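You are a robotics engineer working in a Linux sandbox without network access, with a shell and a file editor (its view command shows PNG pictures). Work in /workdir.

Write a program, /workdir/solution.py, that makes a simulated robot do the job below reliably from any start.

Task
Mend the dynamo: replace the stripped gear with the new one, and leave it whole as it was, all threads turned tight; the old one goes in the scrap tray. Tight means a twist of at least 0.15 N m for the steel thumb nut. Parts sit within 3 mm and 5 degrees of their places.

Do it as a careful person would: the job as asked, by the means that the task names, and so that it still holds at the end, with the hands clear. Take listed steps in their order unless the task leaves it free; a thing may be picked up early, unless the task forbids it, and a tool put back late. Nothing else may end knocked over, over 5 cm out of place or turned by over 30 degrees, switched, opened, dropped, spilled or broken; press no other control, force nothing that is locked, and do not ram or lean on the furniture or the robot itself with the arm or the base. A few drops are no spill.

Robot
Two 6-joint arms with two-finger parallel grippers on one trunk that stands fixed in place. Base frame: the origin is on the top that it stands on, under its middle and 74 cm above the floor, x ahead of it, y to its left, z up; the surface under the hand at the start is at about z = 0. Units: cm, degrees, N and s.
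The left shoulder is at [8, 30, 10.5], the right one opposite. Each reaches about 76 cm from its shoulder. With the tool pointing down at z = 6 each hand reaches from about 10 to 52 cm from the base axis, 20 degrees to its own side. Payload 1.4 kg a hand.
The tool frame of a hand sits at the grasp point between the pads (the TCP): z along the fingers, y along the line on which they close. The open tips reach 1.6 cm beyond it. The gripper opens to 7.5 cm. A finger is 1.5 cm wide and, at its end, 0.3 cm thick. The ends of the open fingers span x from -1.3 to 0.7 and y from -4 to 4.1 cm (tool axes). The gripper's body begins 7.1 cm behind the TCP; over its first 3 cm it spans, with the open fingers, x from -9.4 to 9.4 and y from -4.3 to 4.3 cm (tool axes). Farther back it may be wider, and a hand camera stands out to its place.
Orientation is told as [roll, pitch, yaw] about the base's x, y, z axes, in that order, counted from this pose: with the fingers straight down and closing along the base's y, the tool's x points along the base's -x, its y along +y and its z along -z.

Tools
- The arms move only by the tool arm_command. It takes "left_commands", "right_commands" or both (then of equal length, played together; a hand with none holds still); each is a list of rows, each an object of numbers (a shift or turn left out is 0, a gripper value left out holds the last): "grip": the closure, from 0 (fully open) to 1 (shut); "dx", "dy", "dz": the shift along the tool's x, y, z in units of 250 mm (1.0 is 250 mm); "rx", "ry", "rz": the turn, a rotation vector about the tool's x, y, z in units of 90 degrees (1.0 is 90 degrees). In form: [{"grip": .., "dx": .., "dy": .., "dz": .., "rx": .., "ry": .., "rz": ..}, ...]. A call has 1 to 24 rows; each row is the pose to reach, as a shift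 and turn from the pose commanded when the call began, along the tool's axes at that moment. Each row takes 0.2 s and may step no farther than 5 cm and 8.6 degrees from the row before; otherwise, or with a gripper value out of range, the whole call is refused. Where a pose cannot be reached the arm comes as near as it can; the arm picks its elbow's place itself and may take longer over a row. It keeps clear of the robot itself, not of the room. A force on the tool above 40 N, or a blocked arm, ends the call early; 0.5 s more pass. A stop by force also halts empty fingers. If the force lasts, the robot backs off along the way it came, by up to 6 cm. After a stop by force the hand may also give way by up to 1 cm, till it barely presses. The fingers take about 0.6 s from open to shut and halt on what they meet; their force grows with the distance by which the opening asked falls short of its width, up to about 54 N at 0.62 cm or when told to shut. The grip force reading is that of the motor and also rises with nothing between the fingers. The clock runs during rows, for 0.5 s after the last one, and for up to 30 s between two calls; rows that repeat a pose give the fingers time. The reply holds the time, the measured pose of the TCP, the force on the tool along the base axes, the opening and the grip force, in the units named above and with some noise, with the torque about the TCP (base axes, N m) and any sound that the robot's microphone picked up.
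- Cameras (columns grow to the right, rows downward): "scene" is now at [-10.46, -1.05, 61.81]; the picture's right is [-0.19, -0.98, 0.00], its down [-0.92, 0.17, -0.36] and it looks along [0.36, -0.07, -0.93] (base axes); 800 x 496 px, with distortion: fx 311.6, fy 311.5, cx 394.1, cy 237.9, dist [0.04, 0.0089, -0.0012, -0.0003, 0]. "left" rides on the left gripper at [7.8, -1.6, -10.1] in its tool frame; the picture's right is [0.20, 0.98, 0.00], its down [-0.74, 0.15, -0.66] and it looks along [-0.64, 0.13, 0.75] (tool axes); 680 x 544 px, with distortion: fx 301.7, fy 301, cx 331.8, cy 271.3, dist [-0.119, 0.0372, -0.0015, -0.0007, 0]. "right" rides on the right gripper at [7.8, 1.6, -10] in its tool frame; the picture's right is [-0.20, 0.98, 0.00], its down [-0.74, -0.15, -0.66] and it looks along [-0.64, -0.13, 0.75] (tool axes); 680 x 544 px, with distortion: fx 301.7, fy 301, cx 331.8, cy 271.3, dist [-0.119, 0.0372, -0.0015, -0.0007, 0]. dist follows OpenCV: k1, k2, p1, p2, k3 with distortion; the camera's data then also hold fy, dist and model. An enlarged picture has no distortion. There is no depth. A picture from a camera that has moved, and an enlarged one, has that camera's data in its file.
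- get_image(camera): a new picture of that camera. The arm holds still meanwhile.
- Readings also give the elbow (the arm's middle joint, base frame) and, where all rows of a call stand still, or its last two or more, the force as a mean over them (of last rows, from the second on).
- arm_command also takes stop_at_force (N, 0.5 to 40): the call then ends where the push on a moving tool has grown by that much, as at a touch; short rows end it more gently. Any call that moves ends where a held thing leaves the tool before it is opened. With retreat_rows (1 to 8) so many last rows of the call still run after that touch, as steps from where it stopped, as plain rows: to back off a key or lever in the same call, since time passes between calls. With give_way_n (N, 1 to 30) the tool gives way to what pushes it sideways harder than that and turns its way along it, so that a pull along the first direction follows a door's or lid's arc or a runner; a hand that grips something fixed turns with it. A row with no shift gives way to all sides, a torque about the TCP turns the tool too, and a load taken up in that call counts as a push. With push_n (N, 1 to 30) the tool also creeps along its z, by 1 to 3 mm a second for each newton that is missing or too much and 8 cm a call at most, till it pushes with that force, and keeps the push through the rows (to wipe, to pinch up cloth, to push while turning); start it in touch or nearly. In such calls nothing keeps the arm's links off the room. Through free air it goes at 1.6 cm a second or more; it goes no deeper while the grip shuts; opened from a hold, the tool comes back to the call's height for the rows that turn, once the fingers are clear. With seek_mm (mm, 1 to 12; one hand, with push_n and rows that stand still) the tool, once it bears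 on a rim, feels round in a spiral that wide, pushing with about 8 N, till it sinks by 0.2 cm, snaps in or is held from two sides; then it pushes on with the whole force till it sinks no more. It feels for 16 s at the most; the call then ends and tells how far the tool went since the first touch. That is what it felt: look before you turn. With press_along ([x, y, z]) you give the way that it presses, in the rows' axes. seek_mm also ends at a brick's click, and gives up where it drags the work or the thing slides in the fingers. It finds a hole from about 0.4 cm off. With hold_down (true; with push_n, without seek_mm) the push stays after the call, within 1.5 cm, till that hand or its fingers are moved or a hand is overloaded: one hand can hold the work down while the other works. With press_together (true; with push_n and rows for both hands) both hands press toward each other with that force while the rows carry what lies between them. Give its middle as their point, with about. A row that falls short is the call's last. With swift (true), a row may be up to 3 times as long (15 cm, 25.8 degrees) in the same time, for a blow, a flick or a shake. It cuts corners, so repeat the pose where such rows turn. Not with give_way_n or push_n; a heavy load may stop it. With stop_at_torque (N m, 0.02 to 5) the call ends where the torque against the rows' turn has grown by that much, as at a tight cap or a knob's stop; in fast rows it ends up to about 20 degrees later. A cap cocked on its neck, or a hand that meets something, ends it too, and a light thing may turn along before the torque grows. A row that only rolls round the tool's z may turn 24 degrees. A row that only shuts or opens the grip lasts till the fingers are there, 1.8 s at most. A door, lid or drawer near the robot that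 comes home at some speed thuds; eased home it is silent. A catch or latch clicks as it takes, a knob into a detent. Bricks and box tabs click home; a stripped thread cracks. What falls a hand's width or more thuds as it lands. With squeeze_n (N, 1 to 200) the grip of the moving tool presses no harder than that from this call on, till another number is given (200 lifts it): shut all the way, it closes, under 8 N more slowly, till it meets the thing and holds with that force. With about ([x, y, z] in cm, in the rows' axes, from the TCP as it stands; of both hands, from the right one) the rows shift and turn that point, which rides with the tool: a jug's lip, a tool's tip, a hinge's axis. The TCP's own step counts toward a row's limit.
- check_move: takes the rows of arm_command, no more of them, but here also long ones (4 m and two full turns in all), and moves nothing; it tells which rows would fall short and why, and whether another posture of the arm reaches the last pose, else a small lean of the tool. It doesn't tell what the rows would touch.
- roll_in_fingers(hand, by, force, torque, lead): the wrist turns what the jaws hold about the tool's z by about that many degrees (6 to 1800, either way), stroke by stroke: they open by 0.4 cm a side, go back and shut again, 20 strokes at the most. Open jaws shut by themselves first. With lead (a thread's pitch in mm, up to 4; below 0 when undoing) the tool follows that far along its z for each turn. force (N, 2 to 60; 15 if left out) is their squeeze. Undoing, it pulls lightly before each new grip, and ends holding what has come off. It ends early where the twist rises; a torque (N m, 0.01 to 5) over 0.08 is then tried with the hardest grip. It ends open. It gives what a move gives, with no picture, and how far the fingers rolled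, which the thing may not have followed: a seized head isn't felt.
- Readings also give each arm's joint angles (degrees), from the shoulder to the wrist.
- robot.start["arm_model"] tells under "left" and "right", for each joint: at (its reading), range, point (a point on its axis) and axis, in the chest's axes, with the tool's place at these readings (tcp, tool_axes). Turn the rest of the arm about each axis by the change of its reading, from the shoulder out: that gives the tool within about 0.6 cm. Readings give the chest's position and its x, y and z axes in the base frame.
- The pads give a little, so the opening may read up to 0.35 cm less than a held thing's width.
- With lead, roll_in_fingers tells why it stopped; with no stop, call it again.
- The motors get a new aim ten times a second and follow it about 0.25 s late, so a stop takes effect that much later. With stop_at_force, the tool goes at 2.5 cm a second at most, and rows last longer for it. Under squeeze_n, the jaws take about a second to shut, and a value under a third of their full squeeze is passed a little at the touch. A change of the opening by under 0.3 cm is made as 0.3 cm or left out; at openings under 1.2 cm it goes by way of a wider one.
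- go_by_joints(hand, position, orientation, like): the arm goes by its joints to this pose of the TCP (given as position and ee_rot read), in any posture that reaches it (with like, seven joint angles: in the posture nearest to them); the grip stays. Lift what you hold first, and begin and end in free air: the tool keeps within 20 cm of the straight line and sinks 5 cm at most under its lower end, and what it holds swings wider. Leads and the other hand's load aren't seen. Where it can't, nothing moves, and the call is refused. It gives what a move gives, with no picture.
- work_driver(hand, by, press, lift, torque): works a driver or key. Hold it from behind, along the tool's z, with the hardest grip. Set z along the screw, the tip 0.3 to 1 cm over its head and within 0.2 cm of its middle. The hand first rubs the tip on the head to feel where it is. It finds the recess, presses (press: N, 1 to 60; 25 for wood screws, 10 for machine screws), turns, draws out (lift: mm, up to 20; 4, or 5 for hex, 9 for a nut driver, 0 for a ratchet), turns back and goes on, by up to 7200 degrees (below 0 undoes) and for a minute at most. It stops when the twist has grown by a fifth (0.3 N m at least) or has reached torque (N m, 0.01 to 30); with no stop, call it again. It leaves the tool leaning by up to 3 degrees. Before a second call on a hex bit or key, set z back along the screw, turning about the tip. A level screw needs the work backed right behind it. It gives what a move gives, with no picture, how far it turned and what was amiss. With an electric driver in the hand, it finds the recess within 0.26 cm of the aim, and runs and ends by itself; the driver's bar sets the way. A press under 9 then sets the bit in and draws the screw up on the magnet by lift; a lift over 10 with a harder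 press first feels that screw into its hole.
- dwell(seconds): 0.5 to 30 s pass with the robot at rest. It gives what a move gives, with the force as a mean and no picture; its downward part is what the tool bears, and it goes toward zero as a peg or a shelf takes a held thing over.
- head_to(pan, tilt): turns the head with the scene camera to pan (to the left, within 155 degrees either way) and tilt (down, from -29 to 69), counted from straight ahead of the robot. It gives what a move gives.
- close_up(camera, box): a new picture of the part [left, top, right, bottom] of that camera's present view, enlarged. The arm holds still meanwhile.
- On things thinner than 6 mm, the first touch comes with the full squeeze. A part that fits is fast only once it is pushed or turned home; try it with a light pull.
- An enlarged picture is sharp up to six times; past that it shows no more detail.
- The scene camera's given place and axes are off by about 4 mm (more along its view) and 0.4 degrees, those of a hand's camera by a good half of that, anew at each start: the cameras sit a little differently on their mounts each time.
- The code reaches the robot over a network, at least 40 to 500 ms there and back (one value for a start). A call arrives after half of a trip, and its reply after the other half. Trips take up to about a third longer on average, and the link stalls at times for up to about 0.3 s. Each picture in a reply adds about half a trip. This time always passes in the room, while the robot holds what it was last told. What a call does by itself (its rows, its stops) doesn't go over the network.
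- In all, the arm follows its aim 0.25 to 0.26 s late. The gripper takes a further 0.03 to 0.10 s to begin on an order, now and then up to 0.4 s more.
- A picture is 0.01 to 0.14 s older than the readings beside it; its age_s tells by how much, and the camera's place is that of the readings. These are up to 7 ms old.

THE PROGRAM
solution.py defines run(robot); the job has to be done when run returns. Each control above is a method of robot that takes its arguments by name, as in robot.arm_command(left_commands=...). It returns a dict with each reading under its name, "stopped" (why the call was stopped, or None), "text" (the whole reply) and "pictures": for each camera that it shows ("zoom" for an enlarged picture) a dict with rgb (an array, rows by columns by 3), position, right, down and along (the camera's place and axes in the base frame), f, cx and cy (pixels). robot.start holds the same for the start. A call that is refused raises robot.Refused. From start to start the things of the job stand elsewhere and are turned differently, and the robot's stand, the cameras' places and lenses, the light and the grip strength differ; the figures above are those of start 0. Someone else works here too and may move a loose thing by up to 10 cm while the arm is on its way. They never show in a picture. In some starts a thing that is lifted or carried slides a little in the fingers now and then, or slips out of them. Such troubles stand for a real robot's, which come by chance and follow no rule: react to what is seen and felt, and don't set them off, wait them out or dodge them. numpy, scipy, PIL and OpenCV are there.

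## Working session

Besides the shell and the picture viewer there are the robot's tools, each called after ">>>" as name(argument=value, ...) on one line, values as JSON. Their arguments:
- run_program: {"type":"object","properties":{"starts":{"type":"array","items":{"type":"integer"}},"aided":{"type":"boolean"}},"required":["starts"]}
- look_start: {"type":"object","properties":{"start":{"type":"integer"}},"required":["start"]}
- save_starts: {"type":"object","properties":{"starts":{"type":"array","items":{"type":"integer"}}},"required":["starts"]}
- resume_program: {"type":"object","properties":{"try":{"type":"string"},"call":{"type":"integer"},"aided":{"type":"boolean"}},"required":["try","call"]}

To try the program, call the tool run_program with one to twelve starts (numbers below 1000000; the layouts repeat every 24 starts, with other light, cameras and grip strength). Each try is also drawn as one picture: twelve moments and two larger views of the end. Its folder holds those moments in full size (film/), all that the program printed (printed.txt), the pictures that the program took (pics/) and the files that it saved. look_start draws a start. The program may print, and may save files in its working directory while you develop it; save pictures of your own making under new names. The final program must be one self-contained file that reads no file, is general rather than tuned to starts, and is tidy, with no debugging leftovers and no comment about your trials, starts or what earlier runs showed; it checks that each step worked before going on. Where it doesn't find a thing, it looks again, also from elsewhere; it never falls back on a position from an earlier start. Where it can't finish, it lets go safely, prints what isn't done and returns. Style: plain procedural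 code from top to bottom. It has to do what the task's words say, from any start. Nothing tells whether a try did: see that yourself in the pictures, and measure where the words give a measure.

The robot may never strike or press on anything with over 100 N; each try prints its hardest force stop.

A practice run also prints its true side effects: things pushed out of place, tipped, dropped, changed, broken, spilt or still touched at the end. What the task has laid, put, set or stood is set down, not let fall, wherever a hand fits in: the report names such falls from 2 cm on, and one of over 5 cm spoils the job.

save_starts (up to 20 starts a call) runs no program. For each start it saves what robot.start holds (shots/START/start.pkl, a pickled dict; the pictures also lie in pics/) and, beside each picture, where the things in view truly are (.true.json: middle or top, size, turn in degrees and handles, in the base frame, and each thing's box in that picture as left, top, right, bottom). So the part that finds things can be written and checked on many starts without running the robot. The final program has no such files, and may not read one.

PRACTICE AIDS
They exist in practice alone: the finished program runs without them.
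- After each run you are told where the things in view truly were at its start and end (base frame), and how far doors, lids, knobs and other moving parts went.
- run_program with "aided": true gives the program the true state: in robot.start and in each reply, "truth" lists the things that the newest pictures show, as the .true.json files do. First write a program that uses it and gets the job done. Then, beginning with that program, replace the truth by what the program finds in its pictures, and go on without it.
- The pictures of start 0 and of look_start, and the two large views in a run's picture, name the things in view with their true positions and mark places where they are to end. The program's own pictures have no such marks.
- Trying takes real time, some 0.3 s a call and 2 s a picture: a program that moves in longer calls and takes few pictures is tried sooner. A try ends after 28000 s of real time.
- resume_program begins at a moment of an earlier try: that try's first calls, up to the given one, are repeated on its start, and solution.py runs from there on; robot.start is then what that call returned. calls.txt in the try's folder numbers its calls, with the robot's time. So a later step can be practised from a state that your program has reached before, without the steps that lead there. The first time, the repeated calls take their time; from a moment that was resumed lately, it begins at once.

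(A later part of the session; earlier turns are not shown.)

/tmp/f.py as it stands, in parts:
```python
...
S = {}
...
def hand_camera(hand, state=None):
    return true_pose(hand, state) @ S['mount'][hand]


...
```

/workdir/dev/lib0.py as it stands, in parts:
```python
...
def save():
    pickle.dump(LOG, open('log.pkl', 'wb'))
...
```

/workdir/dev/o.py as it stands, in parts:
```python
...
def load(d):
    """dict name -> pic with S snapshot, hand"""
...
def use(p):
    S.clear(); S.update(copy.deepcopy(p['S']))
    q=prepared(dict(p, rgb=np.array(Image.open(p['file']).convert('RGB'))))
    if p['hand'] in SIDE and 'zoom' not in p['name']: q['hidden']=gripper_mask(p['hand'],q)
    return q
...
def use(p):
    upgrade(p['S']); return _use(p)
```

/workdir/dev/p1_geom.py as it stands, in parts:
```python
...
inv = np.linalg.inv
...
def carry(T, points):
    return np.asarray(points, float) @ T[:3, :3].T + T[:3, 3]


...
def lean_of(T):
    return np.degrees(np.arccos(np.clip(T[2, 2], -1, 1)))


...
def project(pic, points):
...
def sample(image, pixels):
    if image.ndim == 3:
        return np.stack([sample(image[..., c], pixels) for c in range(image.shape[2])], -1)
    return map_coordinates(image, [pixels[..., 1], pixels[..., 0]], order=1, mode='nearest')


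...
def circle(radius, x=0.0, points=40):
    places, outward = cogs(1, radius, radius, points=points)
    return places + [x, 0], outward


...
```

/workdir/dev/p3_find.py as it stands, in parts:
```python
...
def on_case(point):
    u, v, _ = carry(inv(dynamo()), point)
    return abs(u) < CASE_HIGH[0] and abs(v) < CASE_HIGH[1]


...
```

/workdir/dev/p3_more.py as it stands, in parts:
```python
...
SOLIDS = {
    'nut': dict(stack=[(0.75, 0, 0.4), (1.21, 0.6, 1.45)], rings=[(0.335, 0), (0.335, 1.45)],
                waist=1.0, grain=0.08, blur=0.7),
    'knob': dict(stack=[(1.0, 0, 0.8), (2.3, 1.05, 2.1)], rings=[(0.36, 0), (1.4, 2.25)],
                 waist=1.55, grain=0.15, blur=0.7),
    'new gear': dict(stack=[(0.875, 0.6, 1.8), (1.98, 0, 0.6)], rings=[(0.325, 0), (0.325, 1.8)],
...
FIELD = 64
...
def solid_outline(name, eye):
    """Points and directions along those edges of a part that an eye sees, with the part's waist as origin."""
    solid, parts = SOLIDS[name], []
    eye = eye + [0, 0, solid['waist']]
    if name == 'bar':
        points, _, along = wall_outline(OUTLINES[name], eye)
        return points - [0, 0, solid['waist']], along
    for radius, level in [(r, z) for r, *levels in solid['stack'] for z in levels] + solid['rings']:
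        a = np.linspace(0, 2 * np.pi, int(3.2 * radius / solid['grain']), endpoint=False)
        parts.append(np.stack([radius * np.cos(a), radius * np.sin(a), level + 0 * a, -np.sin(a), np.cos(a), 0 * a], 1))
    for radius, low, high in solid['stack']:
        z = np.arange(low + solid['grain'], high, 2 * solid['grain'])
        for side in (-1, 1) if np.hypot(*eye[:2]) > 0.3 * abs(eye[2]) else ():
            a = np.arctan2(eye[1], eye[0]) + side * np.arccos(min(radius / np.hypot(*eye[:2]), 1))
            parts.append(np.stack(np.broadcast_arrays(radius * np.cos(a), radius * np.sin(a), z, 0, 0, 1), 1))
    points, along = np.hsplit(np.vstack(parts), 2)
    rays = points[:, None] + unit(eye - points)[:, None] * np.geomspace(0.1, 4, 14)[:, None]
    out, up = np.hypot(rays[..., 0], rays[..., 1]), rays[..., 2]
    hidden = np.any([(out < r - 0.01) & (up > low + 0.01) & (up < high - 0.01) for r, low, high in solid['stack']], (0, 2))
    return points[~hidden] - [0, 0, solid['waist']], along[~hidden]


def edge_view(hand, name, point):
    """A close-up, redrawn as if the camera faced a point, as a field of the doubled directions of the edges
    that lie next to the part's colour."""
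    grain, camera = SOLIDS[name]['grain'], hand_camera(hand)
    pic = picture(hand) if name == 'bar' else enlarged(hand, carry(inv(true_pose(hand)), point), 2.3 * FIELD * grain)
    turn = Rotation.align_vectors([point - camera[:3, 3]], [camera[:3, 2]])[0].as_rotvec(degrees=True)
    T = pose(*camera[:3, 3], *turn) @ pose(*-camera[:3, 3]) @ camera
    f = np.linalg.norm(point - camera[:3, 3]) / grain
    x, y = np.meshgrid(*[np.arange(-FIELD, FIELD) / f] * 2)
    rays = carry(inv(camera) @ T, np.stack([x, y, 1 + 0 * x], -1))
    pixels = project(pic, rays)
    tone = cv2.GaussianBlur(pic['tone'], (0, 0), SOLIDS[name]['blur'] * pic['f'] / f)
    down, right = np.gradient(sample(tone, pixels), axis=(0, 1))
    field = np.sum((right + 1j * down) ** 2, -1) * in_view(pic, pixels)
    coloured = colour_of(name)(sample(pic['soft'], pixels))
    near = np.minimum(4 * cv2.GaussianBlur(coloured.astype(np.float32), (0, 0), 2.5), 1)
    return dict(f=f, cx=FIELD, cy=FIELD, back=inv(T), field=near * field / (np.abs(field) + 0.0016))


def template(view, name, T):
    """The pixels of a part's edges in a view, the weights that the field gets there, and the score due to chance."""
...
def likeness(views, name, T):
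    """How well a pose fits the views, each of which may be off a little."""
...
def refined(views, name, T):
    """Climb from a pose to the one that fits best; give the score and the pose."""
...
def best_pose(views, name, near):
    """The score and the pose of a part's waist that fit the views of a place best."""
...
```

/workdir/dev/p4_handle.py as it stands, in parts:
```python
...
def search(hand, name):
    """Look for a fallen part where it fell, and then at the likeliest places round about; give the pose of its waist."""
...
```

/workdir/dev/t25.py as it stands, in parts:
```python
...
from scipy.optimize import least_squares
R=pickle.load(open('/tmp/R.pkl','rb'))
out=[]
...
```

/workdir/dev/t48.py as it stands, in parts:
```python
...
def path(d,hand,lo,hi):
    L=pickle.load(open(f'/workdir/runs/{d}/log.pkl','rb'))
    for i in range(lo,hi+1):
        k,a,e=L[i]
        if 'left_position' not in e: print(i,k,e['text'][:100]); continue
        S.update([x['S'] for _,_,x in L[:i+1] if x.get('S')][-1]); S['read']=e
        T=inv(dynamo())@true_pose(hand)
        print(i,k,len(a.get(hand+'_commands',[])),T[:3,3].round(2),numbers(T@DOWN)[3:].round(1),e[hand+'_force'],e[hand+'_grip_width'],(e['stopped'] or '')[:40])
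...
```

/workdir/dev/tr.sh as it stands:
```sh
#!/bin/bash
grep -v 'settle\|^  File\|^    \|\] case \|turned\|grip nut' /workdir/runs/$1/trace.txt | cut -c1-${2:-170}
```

```bash
cd /workdir/dev; echo "### 7"; ./tr.sh 047_start7 190 | sed -n '/INJECTED.*new gear/,$p' | head -30; echo "### 11"; ./tr.sh 047_start11 190 | sed -n '/INJECTED right nut/,$p' | head -30
```

```text
### 7
[470 770s w871] INJECTED left new gear [18.3  3.9 10.7] 29 ([20.5, 0.3, 5.6], 28)
[476 774s w875] on axis new gear 0.13 [-0.01  0.03 -0.06 -0.08  0.01 -0.52]
[479 776s w878] on axis new gear 0.12 [ 0.01  0.02 -0.12 -0.27 -0.25  3.84]
[482 780s w881] on axis new gear 0.16 [-0.    0.01 -0.12  0.02 -0.01  3.24]
[493 792s w897] inspect new gear 0.24 [20.37  0.3   5.15] 25 ([20.5, 0.3, 5.6], 28)
[494 796s w899] recent call last):
<run_path>.Trouble: the new gear is out of reach

[494 796s w899] FAILED 6 fitting the new gear the new gear is out of reach
### 11
[655 1224s w1589] INJECTED right nut [15.5 -2.4 10.5] 0 ([18.6, -1.9, 6.6], 0)
[660 1229s w1597] on axis nut 0.08 [ 0.    0.01  0.73 -0.03  0.    0.  ]
[663 1232s w1603] on axis nut 0.08 [-0.01  0.01 -0.13  0.02 -0.08  0.04]
[666 1236s w1608] on axis nut 0.06 [-0.    0.    0.76 -0.01 -0.    0.  ]
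[677 1253s w1626] inspect nut -0.04 [14.6  -4.41  5.2 ] 90 ([21.4, -9.5, 1.3], 90)
[688 1276s w1654] inspect nut -0.01 [21.58 -9.57  1.4 ] 93 ([21.4, -9.5, 1.3], 90)
[699 1297s w1678] inspect nut 0.09 [3.88 0.75 3.8 ] 123 ([21.4, -9.5, 1.3], 90)
[714 1324s w1703] inspect nut 0.02 [30.5   6.81 -0.27] 70 ([15.9, 17.2, 7.2], 0)
[725 1345s w1729] inspect nut 0.01 [14.99 18.78  6.1 ] 65 ([15.9, 17.2, 7.2], 0)
[738 1371s w1762] inspect nut -0.01 [15.48 -4.31  0.6 ] 107 ([21.4, -9.5, 1.3], 90)
[740 1371s w1765] e 1822, in right_nut_on
<run_path>.Trouble: the nut is out of reach

[740 1371s w1765] FAILED 9 screwing the right nut tight the nut is out of reach
```

```bash
cd /workdir/dev; ls ../runs/*/insp_*.pkl | wc -l; cat t46.py; grep -l "insp_" t*.py; grep -h "inspect nut" ../runs/*/trace.txt | awk '{print}' | python3 -c "
import sys,re,numpy as np
for l in sys.stdin:
    m=re.search(r'inspect nut (\S+) \[(.*?)\] (\d+) \(\[(.*?)\], (\d+)\)',l)
    if not m: continue
    p=np.array(m[2].split(),float); t=np.array(m[4].split(','),float)
    if np.linalg.norm((p-t)[:2])<1.3 and 20<int(m[5])<160: print(m[1],p,m[3],t,m[5])
"
```

```text
338
exec(open('o.py').read())
import sys
ims=[]
for d,calls in eval(sys.argv[1]):
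    P=load(d)
    for p in sorted(P.values(),key=lambda p:p['call']):
        if p['call'] in calls: m=overlay(dict(use(p),name=f"{d} {p['call']}"),[]); ims.append(m)
sheet(ims,int(sys.argv[2]),w=int(sys.argv[3]))
t42.py
t43.py
t45.py
0.14 [23.83 -0.28  5.4 ] 90 [23.7 -0.4  5.1] 90
0.16 [15.5   0.1   5.28] 90 [15.7  0.1  5.1] 90
0.13 [15.58 -0.38  5.34] 90 [15.8 -0.4  5.1] 90
0.15 [21.43  0.09  5.35] 90 [21.1  0.   5.1] 90
0.07 [ 25.68 -44.56   1.15] 93 [ 26.2 -44.6   1.3] 90
0.09 [ 25.76 -43.84   0.96] 87 [ 26.3 -43.7   1.3] 90
-0.01 [21.58 -9.57  1.4 ] 93 [21.4 -9.5  1.3] 90
0.08 [28.77  0.11  1.33] 87 [28.4 -0.1  1.3] 90
0.04 [25.87 43.81  1.4 ] 87 [25.7 44.1  1.3] 90
0.03 [26.28 43.44  1.02] 93 [25.7 44.1  1.3] 90
0.01 [25.84 43.79  1.27] 90 [25.6 43.1  1.3] 90
0.41 [28.96 20.61  1.5 ] 144 [28.6 20.7  1.4] 142
0.04 [25.54 43.68  1.4 ] 93 [25.4 43.8  1.3] 90
```

```bash
cd /workdir/dev; python3 t46.py "[('047_start3',(204,207,210)),('047_start5',(450,453,456)),('047_start13',(236,239,242)),('047_start11',(681,684,687))]" 3 420; sed -n '200,212p' ../runs/047_start3/calls.txt
```

```text
200 369.7 s arm_command
201 371.1 s arm_command
202 372.3 s arm_command
203 374.9 s arm_command
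204 375.2 s get_image
205 375.7 s close_up
206 379.9 s arm_command
207 380.2 s get_image
208 380.7 s close_up
209 384.6 s arm_command
210 384.9 s get_image
211 385.4 s close_up
212 391.4 s arm_command
```

```bash
cd /workdir/dev; python3 t46.py "[('047_start3',(205,208,211)),('047_start5',(451,454,457)),('047_start13',(237,240,243)),('047_start11',(682,685,688))]" 3 420; cat t45.py; echo ----; cat t43.py
```

```text
exec(open('o.py').read())
import sys
from multiprocessing import Pool
def job(f):
    d=pickle.load(open(f,'rb'))
    if sys.argv[1] not in d['name']: return
    P=load(f.split('/')[3]); ps=sorted([p for p in P.values() if 'zoom' in p['name'] and p['call']<=d['call']],key=lambda p:p['call'])[-3:]
    out=[]; name=d['name']
    for mod in eval(sys.argv[2]):
        SOLIDS[name].update(mod); views=[]
        for p in ps:
            q=use(p); S['fallen']={(d['hand'],name)}; globals()['enlarged']=lambda *a: q
            near=d['near']; views.append(edge_view(d['hand'],name,np.r_[near[:2, 3], 5.5 if on_case(near[:3, 3]) else 1.5]))
        sc,w=best_pose(views,name,d['near']); out+= [round(sc,2),w[:3,3].round(1),round(lean_of(w)),'|']
    return ' '.join(map(str,[f[14:].replace('insp_','')[:-4],name,d['truth'],*out]))
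with Pool(2) as pool:
    for r in pool.map(job,sorted(glob.glob('/workdir/runs/03[1-9]*/insp_*.pkl'))):
        if r: print(r)
----
exec(open('o.py').read())
import sys
ims=[]
for run,call,lean in (('032_start29',46,35),('034_start36',661,90),('032_start35',300,18)):
    d=pickle.load(open(f'/workdir/runs/{run}/insp_{call}.pkl','rb')); S['state']=d['state']; name=d['name']
    best=max((refined(d['views'],name,pose(*d['waist'][:3,3],rz=a)@pose(ry=lean)) for a in range(0,360,30)),key=lambda f:f[0] if abs(lean_of(f[1])-lean)<12 else -1)
    print(run,d['score'],best[0],best[1][:3,3],lean_of(best[1]))
    row=[]
    P=load(run); z=[p for k,p in P.items() if 'zoom' in k and call-8<p['call']<=call]
    for v,p in zip(d['views'],z[-3:]):
        im=Image.open(p['file']).convert('RGB'); w,h=im.size; im=im.crop((w//2-160,h//2-160,w//2+160,h//2+160)).resize((256,256))
        f=np.repeat((np.abs(v['field'])*200).astype(np.uint8)[...,None],3,2)[32:96,32:96]; f=cv2.resize(f,None,fx=4,fy=4,interpolation=cv2.INTER_NEAREST)
        for T,c in ((d['waist'],(255,0,0)),(best[1],(0,255,0))):
            for x,y in (template(v,name,T)[0]-32+0.5)*4: cv2.circle(f,(int(x),int(y)),1,c,-1)
        row+=[np.array(im),f]
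    ims.append(np.hstack(row))
Image.fromarray(np.vstack(ims)).save('/tmp/a.png')
```

View /tmp/a.png

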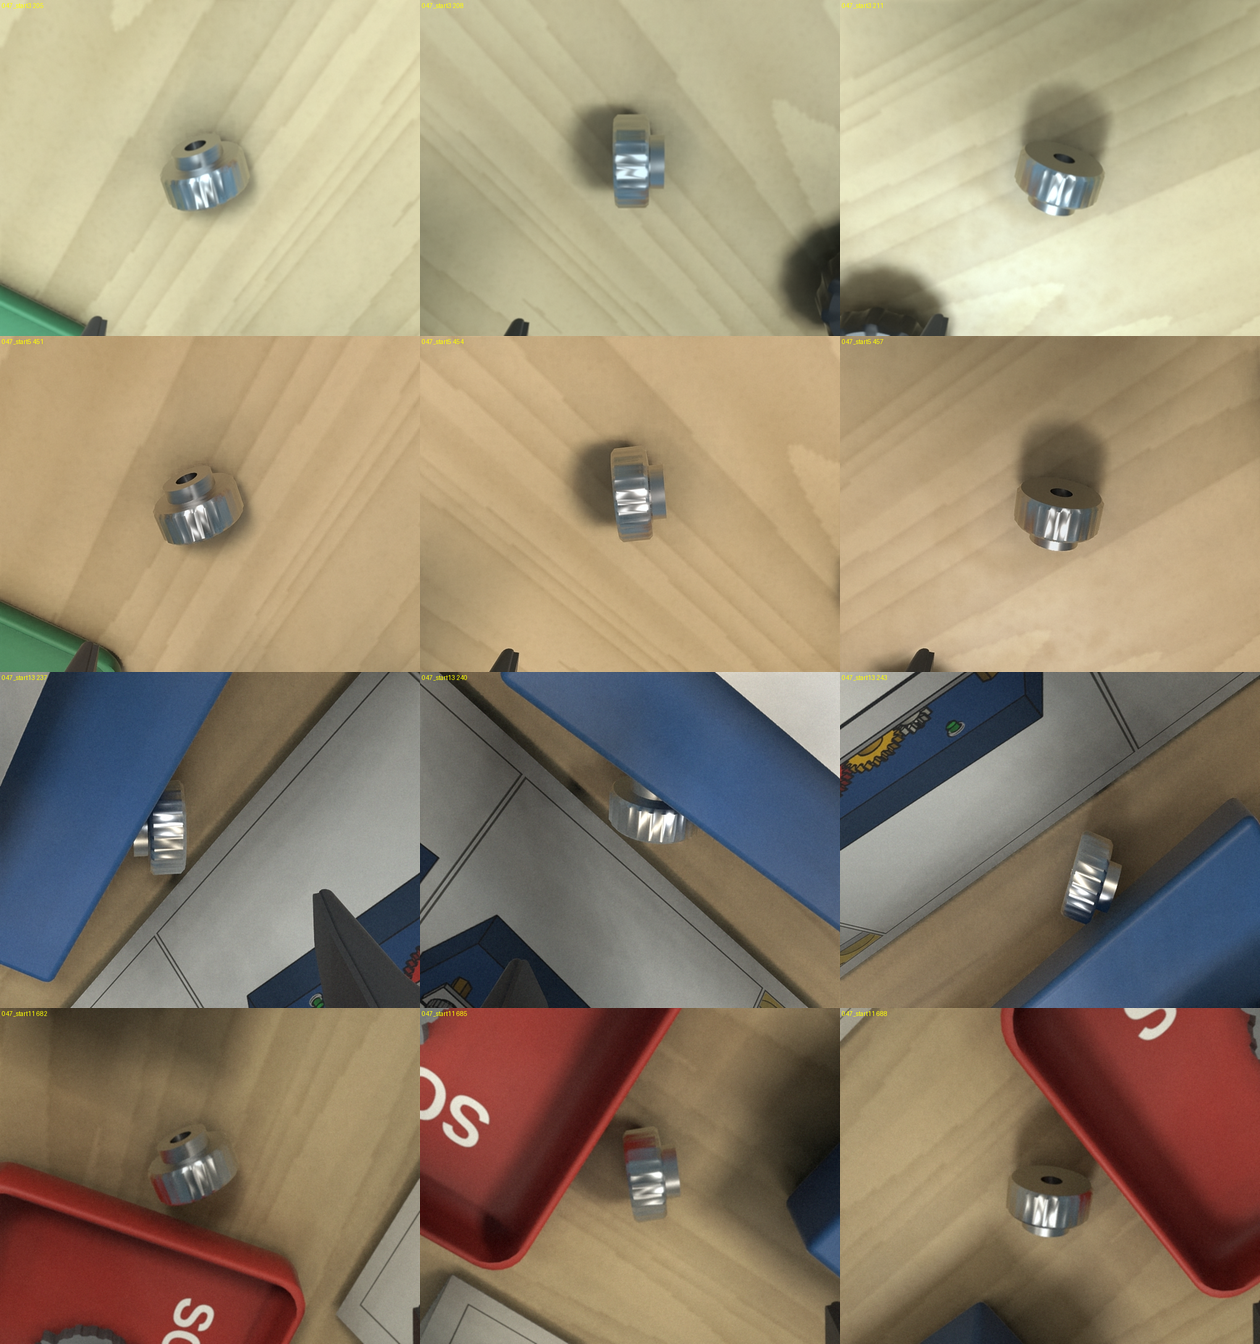

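```bash
cd /workdir/dev; cat > t53.py <<'E'
exec(open('o.py').read())
import sys,os
# cache the nut inspections
out=[]
for f in sorted(glob.glob('/workdir/runs/*/insp_*.pkl')):
    d=pickle.load(open(f,'rb'))
    if d['name']!='nut': continue
    run=f.split('/')[3]
    if not os.path.exists(f'/workdir/runs/{run}/log.pkl'): continue
    P=load(run); ps=sorted([p for p in P.values() if 'zoom' in p['name'] and p['call']<=d['call']],key=lambda p:p['call'])[-3:]
    if len(ps)<3: continue
    L=pickle.load(open(f'/workdir/runs/{run}/log.pkl','rb')); base=next((e['S'].get('base',0) for _,_,e in L if e.get('S')),0)
    ts=[(t['centre'],t['tilt']) for _,_,e in L[max(0,d['call']-base-9):d['call']-base+1] for t in e.get('truth',[]) if t['name']=='steel thumb nut' and e['pics']]
    out.append(dict(id=f"{run} {d['call']}",ps=ps,near=d['near'],hand=d['hand'],score=d['score'],waist=d['waist'],truth=d['truth'],ts=ts))
pickle.dump(out,open('/tmp/nutinsp.pkl','wb'))
for o in out: print(o['id'],round(o['score'],2),o['near'][:3,3].round(1),o['waist'][:3,3].round(1),round(lean_of(o['waist'])),o['truth'])
E
python3 t53.py
```

```text
031_start30 154 0.06 [21.5 19.7  0. ] [19.6 21.8  4.8] 81 ([28.5, 20.3, 0.7], 0)
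031_start30 165 0.39 [28.1 20.7  0. ] [28.5 20.7  1. ] 0 ([28.5, 20.3, 0.7], 0)
032_start29 602 0.14 [22.7  0.   0. ] [23.8 -0.3  5.4] 90 ([23.7, -0.4, 5.1], 90)
032_start29 629 0.38 [ 26.2 -43.8   0. ] [ 25.6 -44.2   0.9] 0 ([25.8, -44.2, 0.7], 0)
032_start40 118 0.02 [19.5 16.7  0. ] [16.3 16.9  5. ] 0 ([28.4, 19.5, 0.7], 180)
032_start40 129 0.46 [28.  19.4  0. ] [28.5 19.6  0.7] 180 ([28.4, 19.5, 0.7], 180)
032_start40 147 0.49 [28.5 19.6  0.7] [27.4 21.8  0.5] 180 ([27.3, 21.6, 0.7], 180)
032_start40 175 0.4 [30.5 43.8  0. ] [30.4 43.7  0.6] 180 ([30.3, 43.3, 0.7], 180)
032_start40 202 0.41 [30.5 43.8  0. ] [30.3 43.9  0.5] 180 ([30.2, 43.6, 0.7], 180)
032_start40 228 0.39 [30.5 43.8  0. ] [30.6 44.1  0.4] 180 ([30.5, 43.8, 0.7], 180)
032_start40 254 0.4 [30.5 43.8  0. ] [30.3 43.7  0.3] 180 ([30.3, 43.4, 0.7], 180)
032_start40 280 0.41 [30.5 43.8  0. ] [30.5 43.8  0.3] 180 ([30.4, 43.4, 0.7], 180)
032_start41 191 0.39 [22.8 -1.2  0. ] [24.8 -0.9  4.4] 179 ([24.9, -0.6, 4.5], 180)
032_start41 219 0.43 [ 26.  -43.8   0. ] [ 25.6 -43.5   0.3] 180 ([26.1, -43.2, 0.7], 180)
032_start41 245 0.42 [ 26.  -43.8   0. ] [ 25.7 -43.8   0.1] 180 ([26.3, -43.6, 0.7], 180)
032_start41 271 0.41 [ 26.  -43.8   0. ] [ 26.1 -44.   -0.2] 180 ([26.6, -43.6, 0.7], 180)
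032_start41 297 0.42 [ 26.  -43.8   0. ] [ 25.8 -43.9  -0. ] 180 ([26.3, -43.5, 0.7], 180)
032_start41 323 0.42 [ 26.  -43.8   0. ] [ 25.8 -43.8  -0.2] 180 ([26.3, -43.4, 0.7], 180)
032_start41 349 0.42 [ 26.  -43.8   0. ] [ 25.9 -43.7  -0.2] 180 ([26.4, -43.3, 0.7], 180)
033_start41 191 0.39 [22.8 -1.2  0. ] [24.8 -0.9  4.4] 180 ([24.9, -0.6, 4.5], 180)
033_start41 219 0.42 [ 26. -44.   0.] [ 25.7 -43.7   0. ] 180 ([26.3, -43.4, 0.7], 180)
033_start41 245 0.42 [ 26. -44.   0.] [ 25.8 -44.1   0.1] 180 ([26.4, -43.7, 0.7], 180)
033_start41 272 0.42 [ 26. -44.   0.] [ 26.  -44.1   0. ] 180 ([26.5, -43.7, 0.7], 180)
033_start41 298 0.41 [ 26. -44.   0.] [ 25.8 -44.1   0. ] 180 ([26.3, -43.6, 0.7], 180)
033_start41 325 0.41 [ 26. -44.   0.] [ 25.8 -43.9   0.1] 180 ([26.3, -43.5, 0.7], 180)
033_start41 352 0.42 [ 26. -44.   0.] [ 26.2 -44.1   0.1] 180 ([26.7, -43.5, 0.7], 180)
035_start37 485 0.44 [24.5 -3.   0. ] [26.2  0.2  4.7] 1 ([25.9, 0.0, 4.5], 0)
035_start42 213 0.42 [22.   0.2  0. ] [24.4  0.1  4.4] 180 ([24.4, -0.2, 4.5], 180)
035_start42 241 0.45 [ 26. -44.   0.] [ 25.8 -43.5   0.2] 180 ([26.2, -43.5, 0.7], 180)
035_start42 268 0.44 [ 26. -44.   0.] [ 25.8 -44.    0.1] 180 ([26.3, -43.9, 0.7], 180)
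035_start42 295 0.43 [ 26. -44.   0.] [ 25.8 -43.8   0.1] 180 ([26.2, -43.8, 0.7], 180)
035_start42 322 0.44 [ 26. -44.   0.] [ 25.8 -43.8  -0.2] 180 ([26.4, -43.8, 0.7], 180)
035_start42 348 0.43 [ 26. -44.   0.] [ 25.8 -44.   -0.2] 180 ([26.4, -43.8, 0.7], 180)
035_start42 374 0.43 [ 26. -44.   0.] [ 26.  -44.   -0.3] 180 ([26.5, -43.9, 0.7], 180)
035_start43 490 0.16 [15.1 -2.5  0. ] [15.5  0.1  5.3] 90 ([15.7, 0.1, 5.1], 90)
035_start43 508 0.13 [15.5  0.1  5.3] [15.6 -0.4  5.3] 90 ([15.8, -0.4, 5.1], 90)
035_start43 536 0.39 [ 26. -44.   0.] [ 26.5 -43.6   1.2] 0 ([26.7, -43.1, 0.7], 0)
035_start48 420 0.39 [18.  13.9  0. ] [21.5 11.4  5. ] 0 ([21.3, 11.4, 4.5], 0)
035_start49 308 -0.01 [24.8 12.6  0. ] [22.6 15.6  4.9] 107 ([28.7, 12.3, 1.3], 90)
035_start49 319 0.42 [20.2 -4.   3.8] [18.6 -5.6  7.5] 0 ([18.6, -5.1, 7.2], 0)
035_start49 330 -0.02 [20.4 16.9  0. ] [21.9 16.7  1.8] 107 ([28.7, 12.3, 1.3], 90)
035_start49 343 0.33 [19.1 -7.2  3.8] [18.5 -5.5  7.4] 1 ([18.6, -5.1, 7.2], 0)
035_start49 354 0.05 [19.7  5.6  3.8] [21.4  7.7  5.9] 139 ([28.7, 12.3, 1.3], 90)
035_start49 365 -0.03 [18.  12.6  3.8] [19.1 11.1  5. ] 77 ([28.7, 12.3, 1.3], 90)
035_start49 387 0.04 [21.1  8.3  0. ] [22.   8.8  5.9] 139 ([29.1, 12.5, 1.3], 90)
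035_start49 398 -0.01 [18.9 13.9  3.8] [20.2 12.8  5.4] 90 ([29.1, 12.5, 1.3], 90)
035_start49 409 0.35 [18.1 -4.   3.8] [18.2 -4.1  8. ] 0 ([18.6, -3.8, 7.2], 0)
035_start50 266 0.03 [21.3 -4.   0. ] [19.1 -6.8  4.4] 84 ([21.1, 0.0, 5.1], 90)
035_start50 277 0.38 [19.1 14.3  3.8] [19.1 14.2  4.9] 0 ([18.8, 14.1, 4.5], 0)
035_start50 288 -0.11 [25.5  0.9  0. ] [23.6  1.   0.8] 90 ([21.1, 0.0, 5.1], 90)
035_start50 299 0.03 [18.5  5.6  3.8] [16.8  8.4  5.7] 159 ([18.8, 14.1, 4.5], 0)
035_start50 310 0.15 [22.1  0.3  3.8] [21.4  0.1  5.4] 90 ([21.1, 0.0, 5.1], 90)
035_start50 338 0.38 [ 26. -44.   0.] [ 25.  -44.7   0.8] 0 ([25.6, -44.5, 0.7], 0)
035_start50 658 0.47 [20.6 -3.9  0. ] [23.2 -5.4  4.3] 180 ([23.1, -5.6, 4.5], 180)
035_start50 686 0.42 [ 26. -44.   0.] [ 26.  -44.1   0.4] 179 ([26.6, -44.1, 0.7], 180)
035_start50 713 0.07 [ 26. -44.   0.] [ 25.7 -44.6   1.2] 93 ([26.2, -44.6, 1.3], 90)
035_start50 738 0.02 [  5.8 -38.    0. ] [  3.3 -38.8  -0.2] 0 ([26.2, -44.6, 1.3], 90)
035_start50 776 0.38 [ 26. -44.   0.] [ 25.8 -44.7   0.6] 0 ([26.5, -44.5, 0.7], 0)
038_start42 213 0.42 [22.   0.2  0. ] [24.3 -0.   4.5] 180 ([24.4, -0.2, 4.5], 180)
038_start42 242 0.44 [ 26. -44.   0.] [ 25.9 -44.    0.2] 179 ([26.3, -43.3, 0.7], 180)
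038_start42 269 0.09 [ 26. -44.   0.] [ 25.8 -43.8   1. ] 87 ([26.3, -43.7, 1.3], 90)
038_start42 294 0.4 [ 26. -44.   0.] [ 25.7 -43.8   0.5] 0 ([26.0, -43.8, 0.7], 0)
040_start67 598 0.13 [14.9 15.3  4. ] [15.1 15.4  4.8] 0 ([14.9, 15.2, 4.5], 0)
040_start67 617 0.14 [15.1 15.4  4.8] [15.1 15.4  4.6] 1 ([14.9, 15.2, 4.5], 0)
040_start67 636 0.17 [15.  15.4  3.9] [15.1 15.5  4.8] 0 ([14.9, 15.2, 4.5], 0)
047_start11 677 -0.04 [15.5 -2.5  0. ] [14.6 -4.4  5.2] 90 ([21.4, -9.5, 1.3], 90)
047_start11 688 -0.01 [22.1 -9.8  0. ] [21.6 -9.6  1.4] 93 ([21.4, -9.5, 1.3], 90)
047_start11 699 0.09 [ 4.2 -0.8  0. ] [3.9 0.8 3.8] 123 ([21.4, -9.5, 1.3], 90)
047_start11 714 0.02 [28.8  4.1  0. ] [30.5  6.8 -0.3] 70 ([15.9, 17.2, 7.2], 0)
047_start11 725 0.01 [17.8 19.   3.8] [15.  18.8  6.1] 65 ([15.9, 17.2, 7.2], 0)
047_start11 738 -0.01 [17.4 -6.9  0. ] [15.5 -4.3  0.6] 107 ([21.4, -9.5, 1.3], 90)
047_start13 208 0.07 [23.1 -3.7  0. ] [22.5 -5.4  4.2] 82 ([28.4, -0.1, 1.3], 90)
047_start13 221 0.09 [21.2  9.1  3.8] [20.2  9.4  5.6] 151 ([23.1, 15.5, 4.5], 0)
047_start13 232 0.01 [ 31.3 -12.8   0. ] [ 31.8 -13.7   1. ] 90 ([28.4, -0.1, 1.3], 90)
047_start13 243 0.08 [30.1  0.4  0. ] [28.8  0.1  1.3] 87 ([28.4, -0.1, 1.3], 90)
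047_start13 254 0.03 [30.8 -6.6  0. ] [31.6 -4.4  1.2] 65 ([28.4, -0.1, 1.3], 90)
047_start13 268 -0.02 [15.9 10.4  3.8] [18.2  7.5  7.3] 58 ([23.1, 15.5, 4.5], 0)
047_start3 126 0.01 [21.1 17.7  0. ] [20.  16.8  4.2] 0 ([29.6, 10.4, 0.7], 180)
047_start3 137 0.47 [30.1 10.7  0. ] [29.8 10.1  0.4] 180 ([29.6, 10.4, 0.7], 180)
047_start3 156 0.47 [29.8 10.1  0.4] [29.7 10.1  0.4] 180 ([29.6, 10.4, 0.7], 180)
047_start3 184 0.41 [26. 44.  0.] [26.2 43.8  0.6] 180 ([26.2, 44.0, 0.7], 180)
047_start3 211 0.04 [26. 44.  0.] [25.9 43.8  1.4] 87 ([25.7, 44.1, 1.3], 90)
047_start3 222 -0.17 [12.  46.9  0. ] [15.4 49.  -0.7] 0 ([25.7, 44.1, 1.3], 90)
047_start3 233 0.06 [23.2 52.   0. ] [23.  52.6  3. ] 0 ([25.7, 44.1, 1.3], 90)
047_start3 244 -0.17 [17.7 46.1  0. ] [18.6 48.9 -0.7] 0 ([25.7, 44.1, 1.3], 90)
047_start3 255 0.01 [11.8 36.7  0. ] [ 8.4 38.5  0.6] 0 ([25.7, 44.1, 1.3], 90)
047_start3 266 -0.19 [11.2 55.4  0. ] [13.9 58.4 -0.7] 90 ([25.7, 44.1, 1.3], 90)
047_start3 282 0.33 [23.  52.6  2. ] [22.7 52.5  2. ] 0 ([25.7, 44.1, 1.3], 90)
047_start3 304 0.02 [22.9 52.8  0. ] [23.7 51.8  2. ] 90 ([25.7, 44.1, 1.3], 90)
047_start3 315 0.03 [26.3 43.7  0. ] [26.3 43.4  1. ] 93 ([25.7, 44.1, 1.3], 90)
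047_start3 326 -0.17 [ 5.3 50.6  0. ] [ 2.9 49.8 -0.7] 0 ([25.7, 44.1, 1.3], 90)
047_start3 343 0.02 [ 8.8 38.2  0. ] [ 8.4 38.9 -0.2] 0 ([25.7, 44.1, 1.3], 90)
047_start3 354 -0.16 [ 3.3 60.8  0. ] [ 0.5 58.5 -0.2] 0 ([25.7, 44.1, 1.3], 90)
047_start3 367 -0.16 [ 2.9 53.3  0. ] [ 0.7 50.7 -2. ] 0 ([25.7, 44.1, 1.3], 90)
047_start5 391 0.06 [16.8 19.6  0. ] [14.8 21.4  4.2] 82 ([27.2, 22.0, 0.7], 180)
047_start5 402 0.44 [26.7 22.1  0. ] [27.2 22.5  0.5] 180 ([27.2, 22.0, 0.7], 180)
047_start5 430 0.42 [26. 44.  0.] [26.1 44.2  0.5] 180 ([26.1, 43.3, 0.7], 180)
047_start5 457 0.01 [26. 44.  0.] [25.8 43.8  1.3] 90 ([25.6, 43.1, 1.3], 90)
047_start5 474 -0.09 [24.6 35.1  0. ] [24.7 35.4  0.1] 0 ([25.6, 43.1, 1.3], 90)
047_start7 126 0.05 [19.1 16.5  0. ] [17.5 18.6  4. ] 84 ([28.6, 20.7, 1.4], 142)
047_start7 137 0.41 [28.3 20.3  0. ] [29.  20.6  1.5] 144 ([28.6, 20.7, 1.4], 142)
047_start7 158 0.42 [29.  20.6  1.5] [29.  20.5  0.4] 180 ([28.7, 20.7, 0.7], 180)
047_start7 186 0.43 [26. 44.  0.] [25.8 44.1  0.8] 180 ([25.9, 44.0, 0.7], 180)
047_start7 213 0.04 [26. 44.  0.] [25.5 43.7  1.4] 93 ([25.4, 43.8, 1.3], 90)
047_start7 225 0.04 [22.1 55.2  0. ] [22.  53.   1.1] 49 ([25.4, 43.8, 1.3], 90)
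047_start7 245 0.01 [ 8.7 35.7  0. ] [ 8.2 38.7  0.3] 0 ([25.4, 43.8, 1.3], 90)
047_start7 270 0.01 [ 5.9 38.   0. ] [ 8.1 38.7  0.1] 43 ([25.4, 43.8, 1.3], 90)
047_start7 296 0.4 [26. 44.  0.] [25.7 43.6  0.6] 0 ([26.0, 43.6, 0.7], 0)
047_start9 381 0.02 [23.2 14.2  0. ] [22.3 13.4  4. ] 0 ([27.3, -1.7, 0.7], 0)
047_start9 392 0.43 [27.1 -1.5  0. ] [27.4 -1.6  1.2] 0 ([27.3, -1.7, 0.7], 0)
```

```bash
cd /workdir/dev; cat > t54.py <<'E'
exec(open('o.py').read())
import sys,os
from multiprocessing import Pool
C=pickle.load(open('/tmp/nutinsp.pkl','rb'))
def kind(o):
    near=[t for t in o['ts'] if np.linalg.norm(np.array(t[0][:2])-o['waist'][:2,3])<1.4]
    if near: return 'side' if 60<near[-1][1]<120 else 'flat'
    return 'neg'
sel=[o for o in C if kind(o)!='flat']+[o for o in C if kind(o)=='flat' and (o['score']<0.39 or o['id'][-1]=='1')]
def views_of(o):
    views=[]
    for p in o['ps']:
        q=use(p); S['fallen']={(o['hand'],'nut')}; globals()['enlarged']=lambda *a: q
        near=o['near']; views.append(edge_view(o['hand'],'nut',np.r_[near[:2, 3], 5.5 if on_case(near[:3, 3]) else 1.5]))
    return views
VAR=open(sys.argv[1]).read().split('#----\n'); FULL=len(sys.argv)>2
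def job(o):
    out=[]
    for v in VAR:
        exec(v,globals()); views=views_of(o)
        sc,w=best_pose(views,'nut',o['near']) if FULL else refined(views,'nut',o['waist'])
        near=[t for t in o['ts'] if np.linalg.norm(np.array(t[0][:2])-w[:2,3])<1.4 and abs(t[1]-lean_of(w))<25]
        out.append((round(sc,2),bool(near),round(lean_of(w))))
    return o['id'],kind(o),out
with Pool(2) as pool: R=pool.map(job,sel,1)
for i in range(len(VAR)):
    print('variant',i)
    for k in ('side','flat','neg'):
        print('  ',k,' '.join(f"{r[2][i][0]}{'' if r[2][i][1]==(k!='neg') else '*'}" for r in sorted([r for r in R if r[1]==k],key=lambda r:-r[2][i][0])[:22]))
pickle.dump(R,open('/tmp/R.pkl','wb'))
E
python3 - <<'E'
s=open('p3_more.py').read()
s=s.replace("cv2.GaussianBlur(coloured.astype(np.float32), (0, 0), 2.5), 1)","cv2.GaussianBlur(cv2.dilate(coloured.astype(np.float32), np.ones((SOLIDS[name].get('halo', 1),) * 2)), (0, 0), 2.5), 1)")
s=s.replace("""        for side in (-1, 1) if np.hypot(*eye[:2]) > 0.3 * abs(eye[2]) else ():
            a = np.arctan2(eye[1], eye[0]) + side * np.arccos(min(radius / np.hypot(*eye[:2]), 1))
""","""        sides = [-1, 1] + (solid.get('flutes', []) if low < solid['waist'] < high else [])
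        for side in sides if np.hypot(*eye[:2]) > 0.3 * abs(eye[2]) else ():
            a = np.arctan2(eye[1], eye[0]) + side * np.arccos(min(radius / np.hypot(*eye[:2]), 1))
""").replace("np.abs(field) + 0.0016","np.abs(field) + SOLIDS[name].get('faint', 0.0016)")
open('p3_more.py','w').write(s)
V=[]
for halo,fl,faint in ((1,[],0.0016),(9,[],0.0016),(15,[],0.0016),(15,[],0.0005),(1,[-.5,-.25,0,.25,.5],0.0016),(9,[-.5,-.25,0,.25,.5],0.0016),(15,[-.5,-.25,0,.25,.5],0.0005),(15,[-.6,-.45,-.3,-.15,0,.15,.3,.45,.6],0.0016)):
    V.append(f"SOLIDS['nut'].update(halo={halo},flutes={fl},faint={faint})\n")
open('/tmp/v.py','w').write('#----\n'.join(V))
E
time python3 t54.py /tmp/v.py
```

```text
variant 0
   side 0.16 0.15 0.14 0.13 0.09 0.08 0.07 0.04 0.04 0.03 0.01 -0.01
   flat 0.45 0.41 0.39 0.39 0.39 0.39 0.38 0.38 0.38 0.38 0.35 0.33 0.17 0.14 0.13
   neg 0.33 0.09 0.09 0.07 0.06 0.06 0.06 0.05 0.05 0.04 0.04 0.04 0.03 0.03 0.02 0.02 0.02 0.02 0.02 0.02 0.01 0.01
variant 1
   side 0.18 0.16 0.16 0.14 0.13 0.13 0.12 0.12 0.1 0.09 0.09 0.09
   flat 0.45 0.43 0.41 0.4 0.4 0.4 0.4 0.39 0.39 0.39 0.35 0.33 0.17 0.15 0.13
   neg 0.33 0.11 0.09 0.09 0.08 0.08 0.08 0.07 0.07 0.07 0.06 0.06 0.05 0.05 0.04 0.03 0.03 0.03 0.02 0.02 0.02 0.02
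variant 2
   side 0.18 0.16 0.16 0.14 0.14 0.13 0.12 0.12 0.1 0.09 0.09 0.09
   flat 0.45 0.43 0.41 0.4 0.4 0.4 0.4 0.39 0.39 0.39 0.35 0.33 0.17 0.15 0.13
   neg 0.33 0.11 0.09 0.09 0.08 0.08 0.08 0.07 0.07 0.07 0.06 0.06 0.05 0.05 0.04 0.03 0.03 0.03 0.02 0.02 0.02 0.02
variant 3
   side 0.19 0.18 0.18 0.17 0.16 0.15 0.15 0.15 0.13 0.11 0.11 0.1
   flat 0.5 0.47 0.45 0.43 0.43 0.43 0.43 0.43 0.42 0.39 0.37 0.35 0.2 0.16 0.14
   neg 0.35 0.15 0.12 0.11 0.1 0.1 0.1 0.09 0.09 0.08 0.08 0.07 0.07 0.07 0.07 0.07 0.06 0.05 0.05 0.05 0.05 0.04
variant 4
   side 0.16 0.15 0.15 0.14 0.07 0.06 0.06 0.06 0.05 0.05 0.04 -0.0
   flat 0.41 0.38 0.36 0.35 0.34 0.34 0.34 0.33 0.33 0.33 0.31 0.28 0.14 0.13 0.1
   neg 0.26 0.05 0.04 0.03 0.02 0.01 0.01 0.0 -0.0 -0.0 0.0 -0.0 -0.0 -0.01 -0.01 -0.01 -0.01 -0.01 -0.02 -0.03 -0.04 -0.04
variant 5
   side 0.17 0.17 0.15 0.15 0.13 0.13 0.12 0.11 0.11 0.1 0.09 0.07
   flat 0.41 0.39 0.37 0.36 0.36 0.36 0.35 0.34 0.34 0.34 0.31 0.28 0.15 0.14 0.1
   neg 0.26 0.08 0.06 0.06 0.05 0.04 0.03 0.0 0.0 -0.0 -0.0 0.0 0.0 0.0 -0.0 -0.01 -0.01 -0.01 -0.02 -0.02 -0.03 -0.03
variant 6
   side 0.19 0.19 0.17 0.17 0.17 0.17 0.16 0.15 0.15 0.13 0.12 0.09
   flat 0.45 0.43 0.4 0.39 0.39 0.38 0.38 0.37 0.36 0.34 0.32 0.29 0.18 0.15 0.11
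   neg 0.29 0.13 0.07 0.07 0.07 0.05 0.04 0.04 0.03 0.02 0.02 0.02 0.02 0.01 0.01 0.01 0.01 0.01 0.0 -0.01 -0.02 -0.02
variant 7
   side 0.15 0.15 0.15 0.14 0.14 0.14 0.13 0.13 0.09 0.09 0.09 0.04
   flat 0.39 0.36 0.35 0.34 0.34 0.34 0.33 0.31 0.31 0.31 0.28 0.24 0.13 0.12 0.09
   neg 0.23 0.07 0.05 0.05 0.02 0.01 0.0 -0.01 -0.01 -0.01 -0.01 -0.01 -0.01 -0.02 -0.02 -0.02 -0.02 -0.03 -0.04 -0.05 -0.05 -0.06
real	5m9.071s
user	10m9.511s
sys	0m1.117s
```

```bash
cd /workdir/dev; cat > t55.py <<'E'
exec(open('o.py').read())
import sys
C={o['id']:o for o in pickle.load(open('/tmp/nutinsp.pkl','rb'))}
exec(sys.argv[1]); ims=[]
for k in ('047_start3 211','047_start5 457','047_start11 688','035_start43 490'):
    o=C[k]; views=[]; pics=[]
    for p in o['ps']:
        q=use(p); S['fallen']={(o['hand'],'nut')}; globals()['enlarged']=lambda *a: q
        near=o['near']; views.append(edge_view(o['hand'],'nut',np.r_[near[:2, 3], 5.5 if on_case(near[:3, 3]) else 1.5])); pics.append((q,hand_camera(o['hand'])))
    sc,w=refined(views,'nut',o['waist']); print(k,sc,[round(likeness([v],'nut',w),2) for v in views]); row=[]
    for v,(q,cam) in zip(views,pics):
        at,weights,chance=template(v,'nut',w)
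        shifts = np.stack(np.meshgrid(*[np.linspace(-2.4, 2.4, 9)] * 2), -1).reshape(-1, 2)
        sh=shifts[np.argmax(np.real(sample(v['field'], at + shifts[:, None]) @ weights))]
        c=project(v,carry(v['back'],w[:3,3]))+sh; n=22; z=7
        x,y=np.meshgrid(*[np.arange(-n,n,1/z)]*2); px=np.stack([x+c[0],y+c[1]],-1)
        rays=carry(inv(cam)@inv(v['back']),np.stack([(px[...,0]-FIELD)/v['f'],(px[...,1]-FIELD)/v['f'],1+0*x],-1))
        im=np.ascontiguousarray(sample(q['colour'],project(q,rays)).astype(np.uint8))
        val=np.real(sample(v['field'],at+sh)*weights)/np.abs(weights)
        for (x,y),g in zip((at+sh-c+n)*z,val): cv2.circle(im,(int(x),int(y)),2,(0,255,0) if g>0.4 else (255,255,0) if g>-0.1 else (255,0,0),-1)
        row.append(im); print('   ',round(np.abs(weights).sum(),2),round(chance,2))
    ims.append(np.hstack(row))
Image.fromarray(np.vstack(ims)).save('/tmp/a.png')
E
python3 t55.py "SOLIDS['nut'].update(halo=11,flutes=[-.5,-.25,0,.25,.5],faint=0.0005)"
```

```text
047_start3 211 0.17040341524766453 [np.float64(0.11), np.float64(0.17), np.float64(0.23)]
    0.94 0.28
    0.77 0.23
    0.92 0.27
047_start5 457 0.15577693060238035 [np.float64(0.09), np.float64(0.16), np.float64(0.21)]
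    0.89 0.26
    0.77 0.23
    0.91 0.27
047_start11 688 0.12044245948617756 [np.float64(0.08), np.float64(0.07), np.float64(0.2)]
    0.98 0.29
    0.79 0.24
    0.9 0.27
035_start43 490 0.16968355447105465 [np.float64(0.16), np.float64(0.19), np.float64(0.15)]
    0.96 0.28
    0.85 0.25
    0.94 0.28
```

View /tmp/a.png

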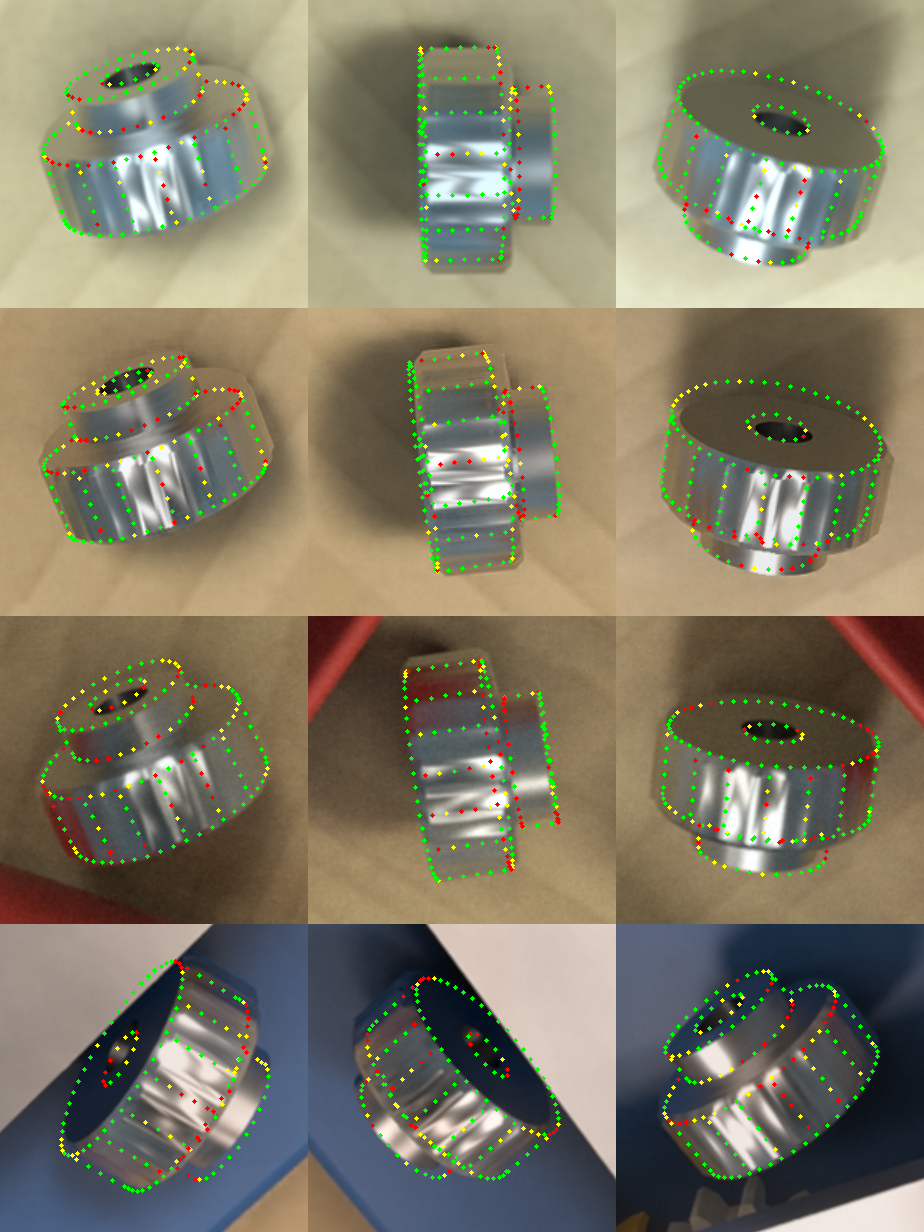

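```bash
cd /workdir/dev; cat > t56.py <<'E'
exec(open('o.py').read())
import sys
from multiprocessing import Pool
C={o['id']:o for o in pickle.load(open('/tmp/nutinsp.pkl','rb'))}
SOLIDS['nut'].update(halo=11,flutes=[-.5,-.25,0,.25,.5],faint=0.0005)
D=[]
for k in ('047_start3 211','047_start5 457','047_start11 688','035_start43 490','038_start42 269','047_start13 243','047_start3 184','035_start48 420'):
    o=C[k]; views=[]
    for p in o['ps']:
        q=use(p); S['fallen']={(o['hand'],'nut')}; globals()['enlarged']=lambda *a: q
        near=o['near']; views.append(edge_view(o['hand'],'nut',np.r_[near[:2, 3], 5.5 if on_case(near[:3, 3]) else 1.5]))
    D.append((views,o['waist']))
def job(a):
    R,lo,hi,r,nh=a
    SOLIDS['nut'].update(stack=[(r,0,nh),(R,lo,hi)],rings=[(0.335,0),(0.335,hi)])
    s=[refined(v,'nut',w)[0] for v,w in D]
    return a,np.round(s,2),round(np.mean(s[:6]),3)
with Pool(2) as pool:
    for r in pool.imap(job,[(1.21,.6,1.45,.75,.4),(1.27,.6,1.45,.75,.4),(1.21,.5,1.45,.75,.4),(1.27,.5,1.45,.75,.4),(1.27,.5,1.45,.75,.5),(1.27,.45,1.45,.75,.45),(1.25,.5,1.5,.75,.5),(1.25,.5,1.45,.7,.5),(1.25,.5,1.45,.8,.5),(1.25,.55,1.5,.75,.55)]): print(*r)
E
time python3 t56.py
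```

```text
(1.21, 0.6, 1.45, 0.75, 0.4) [0.17 0.16 0.12 0.17 0.13 0.09 0.4  0.32] 0.139
(1.27, 0.6, 1.45, 0.75, 0.4) [0.16 0.16 0.13 0.17 0.12 0.08 0.39 0.33] 0.136
(1.21, 0.5, 1.45, 0.75, 0.4) [0.18 0.18 0.15 0.18 0.13 0.06 0.4  0.31] 0.146
(1.27, 0.5, 1.45, 0.75, 0.4) [0.17 0.18 0.15 0.17 0.12 0.06 0.4  0.32] 0.141
(1.27, 0.5, 1.45, 0.75, 0.5) [0.18 0.19 0.16 0.17 0.12 0.05 0.4  0.32] 0.144
(1.27, 0.45, 1.45, 0.75, 0.45) [0.18 0.19 0.16 0.18 0.13 0.05 0.4  0.32] 0.148
(1.25, 0.5, 1.5, 0.75, 0.5) [0.19 0.2  0.17 0.18 0.12 0.05 0.41 0.32] 0.153
(1.25, 0.5, 1.45, 0.7, 0.5) [0.18 0.18 0.15 0.16 0.13 0.06 0.42 0.31] 0.144
(1.25, 0.5, 1.45, 0.8, 0.5) [0.17 0.18 0.16 0.16 0.11 0.05 0.37 0.31] 0.14
(1.25, 0.55, 1.5, 0.75, 0.55) [0.19 0.19 0.16 0.16 0.12 0.06 0.4  0.32] 0.147
real	0m39.086s
user	1m15.127s
sys	0m0.137s
```

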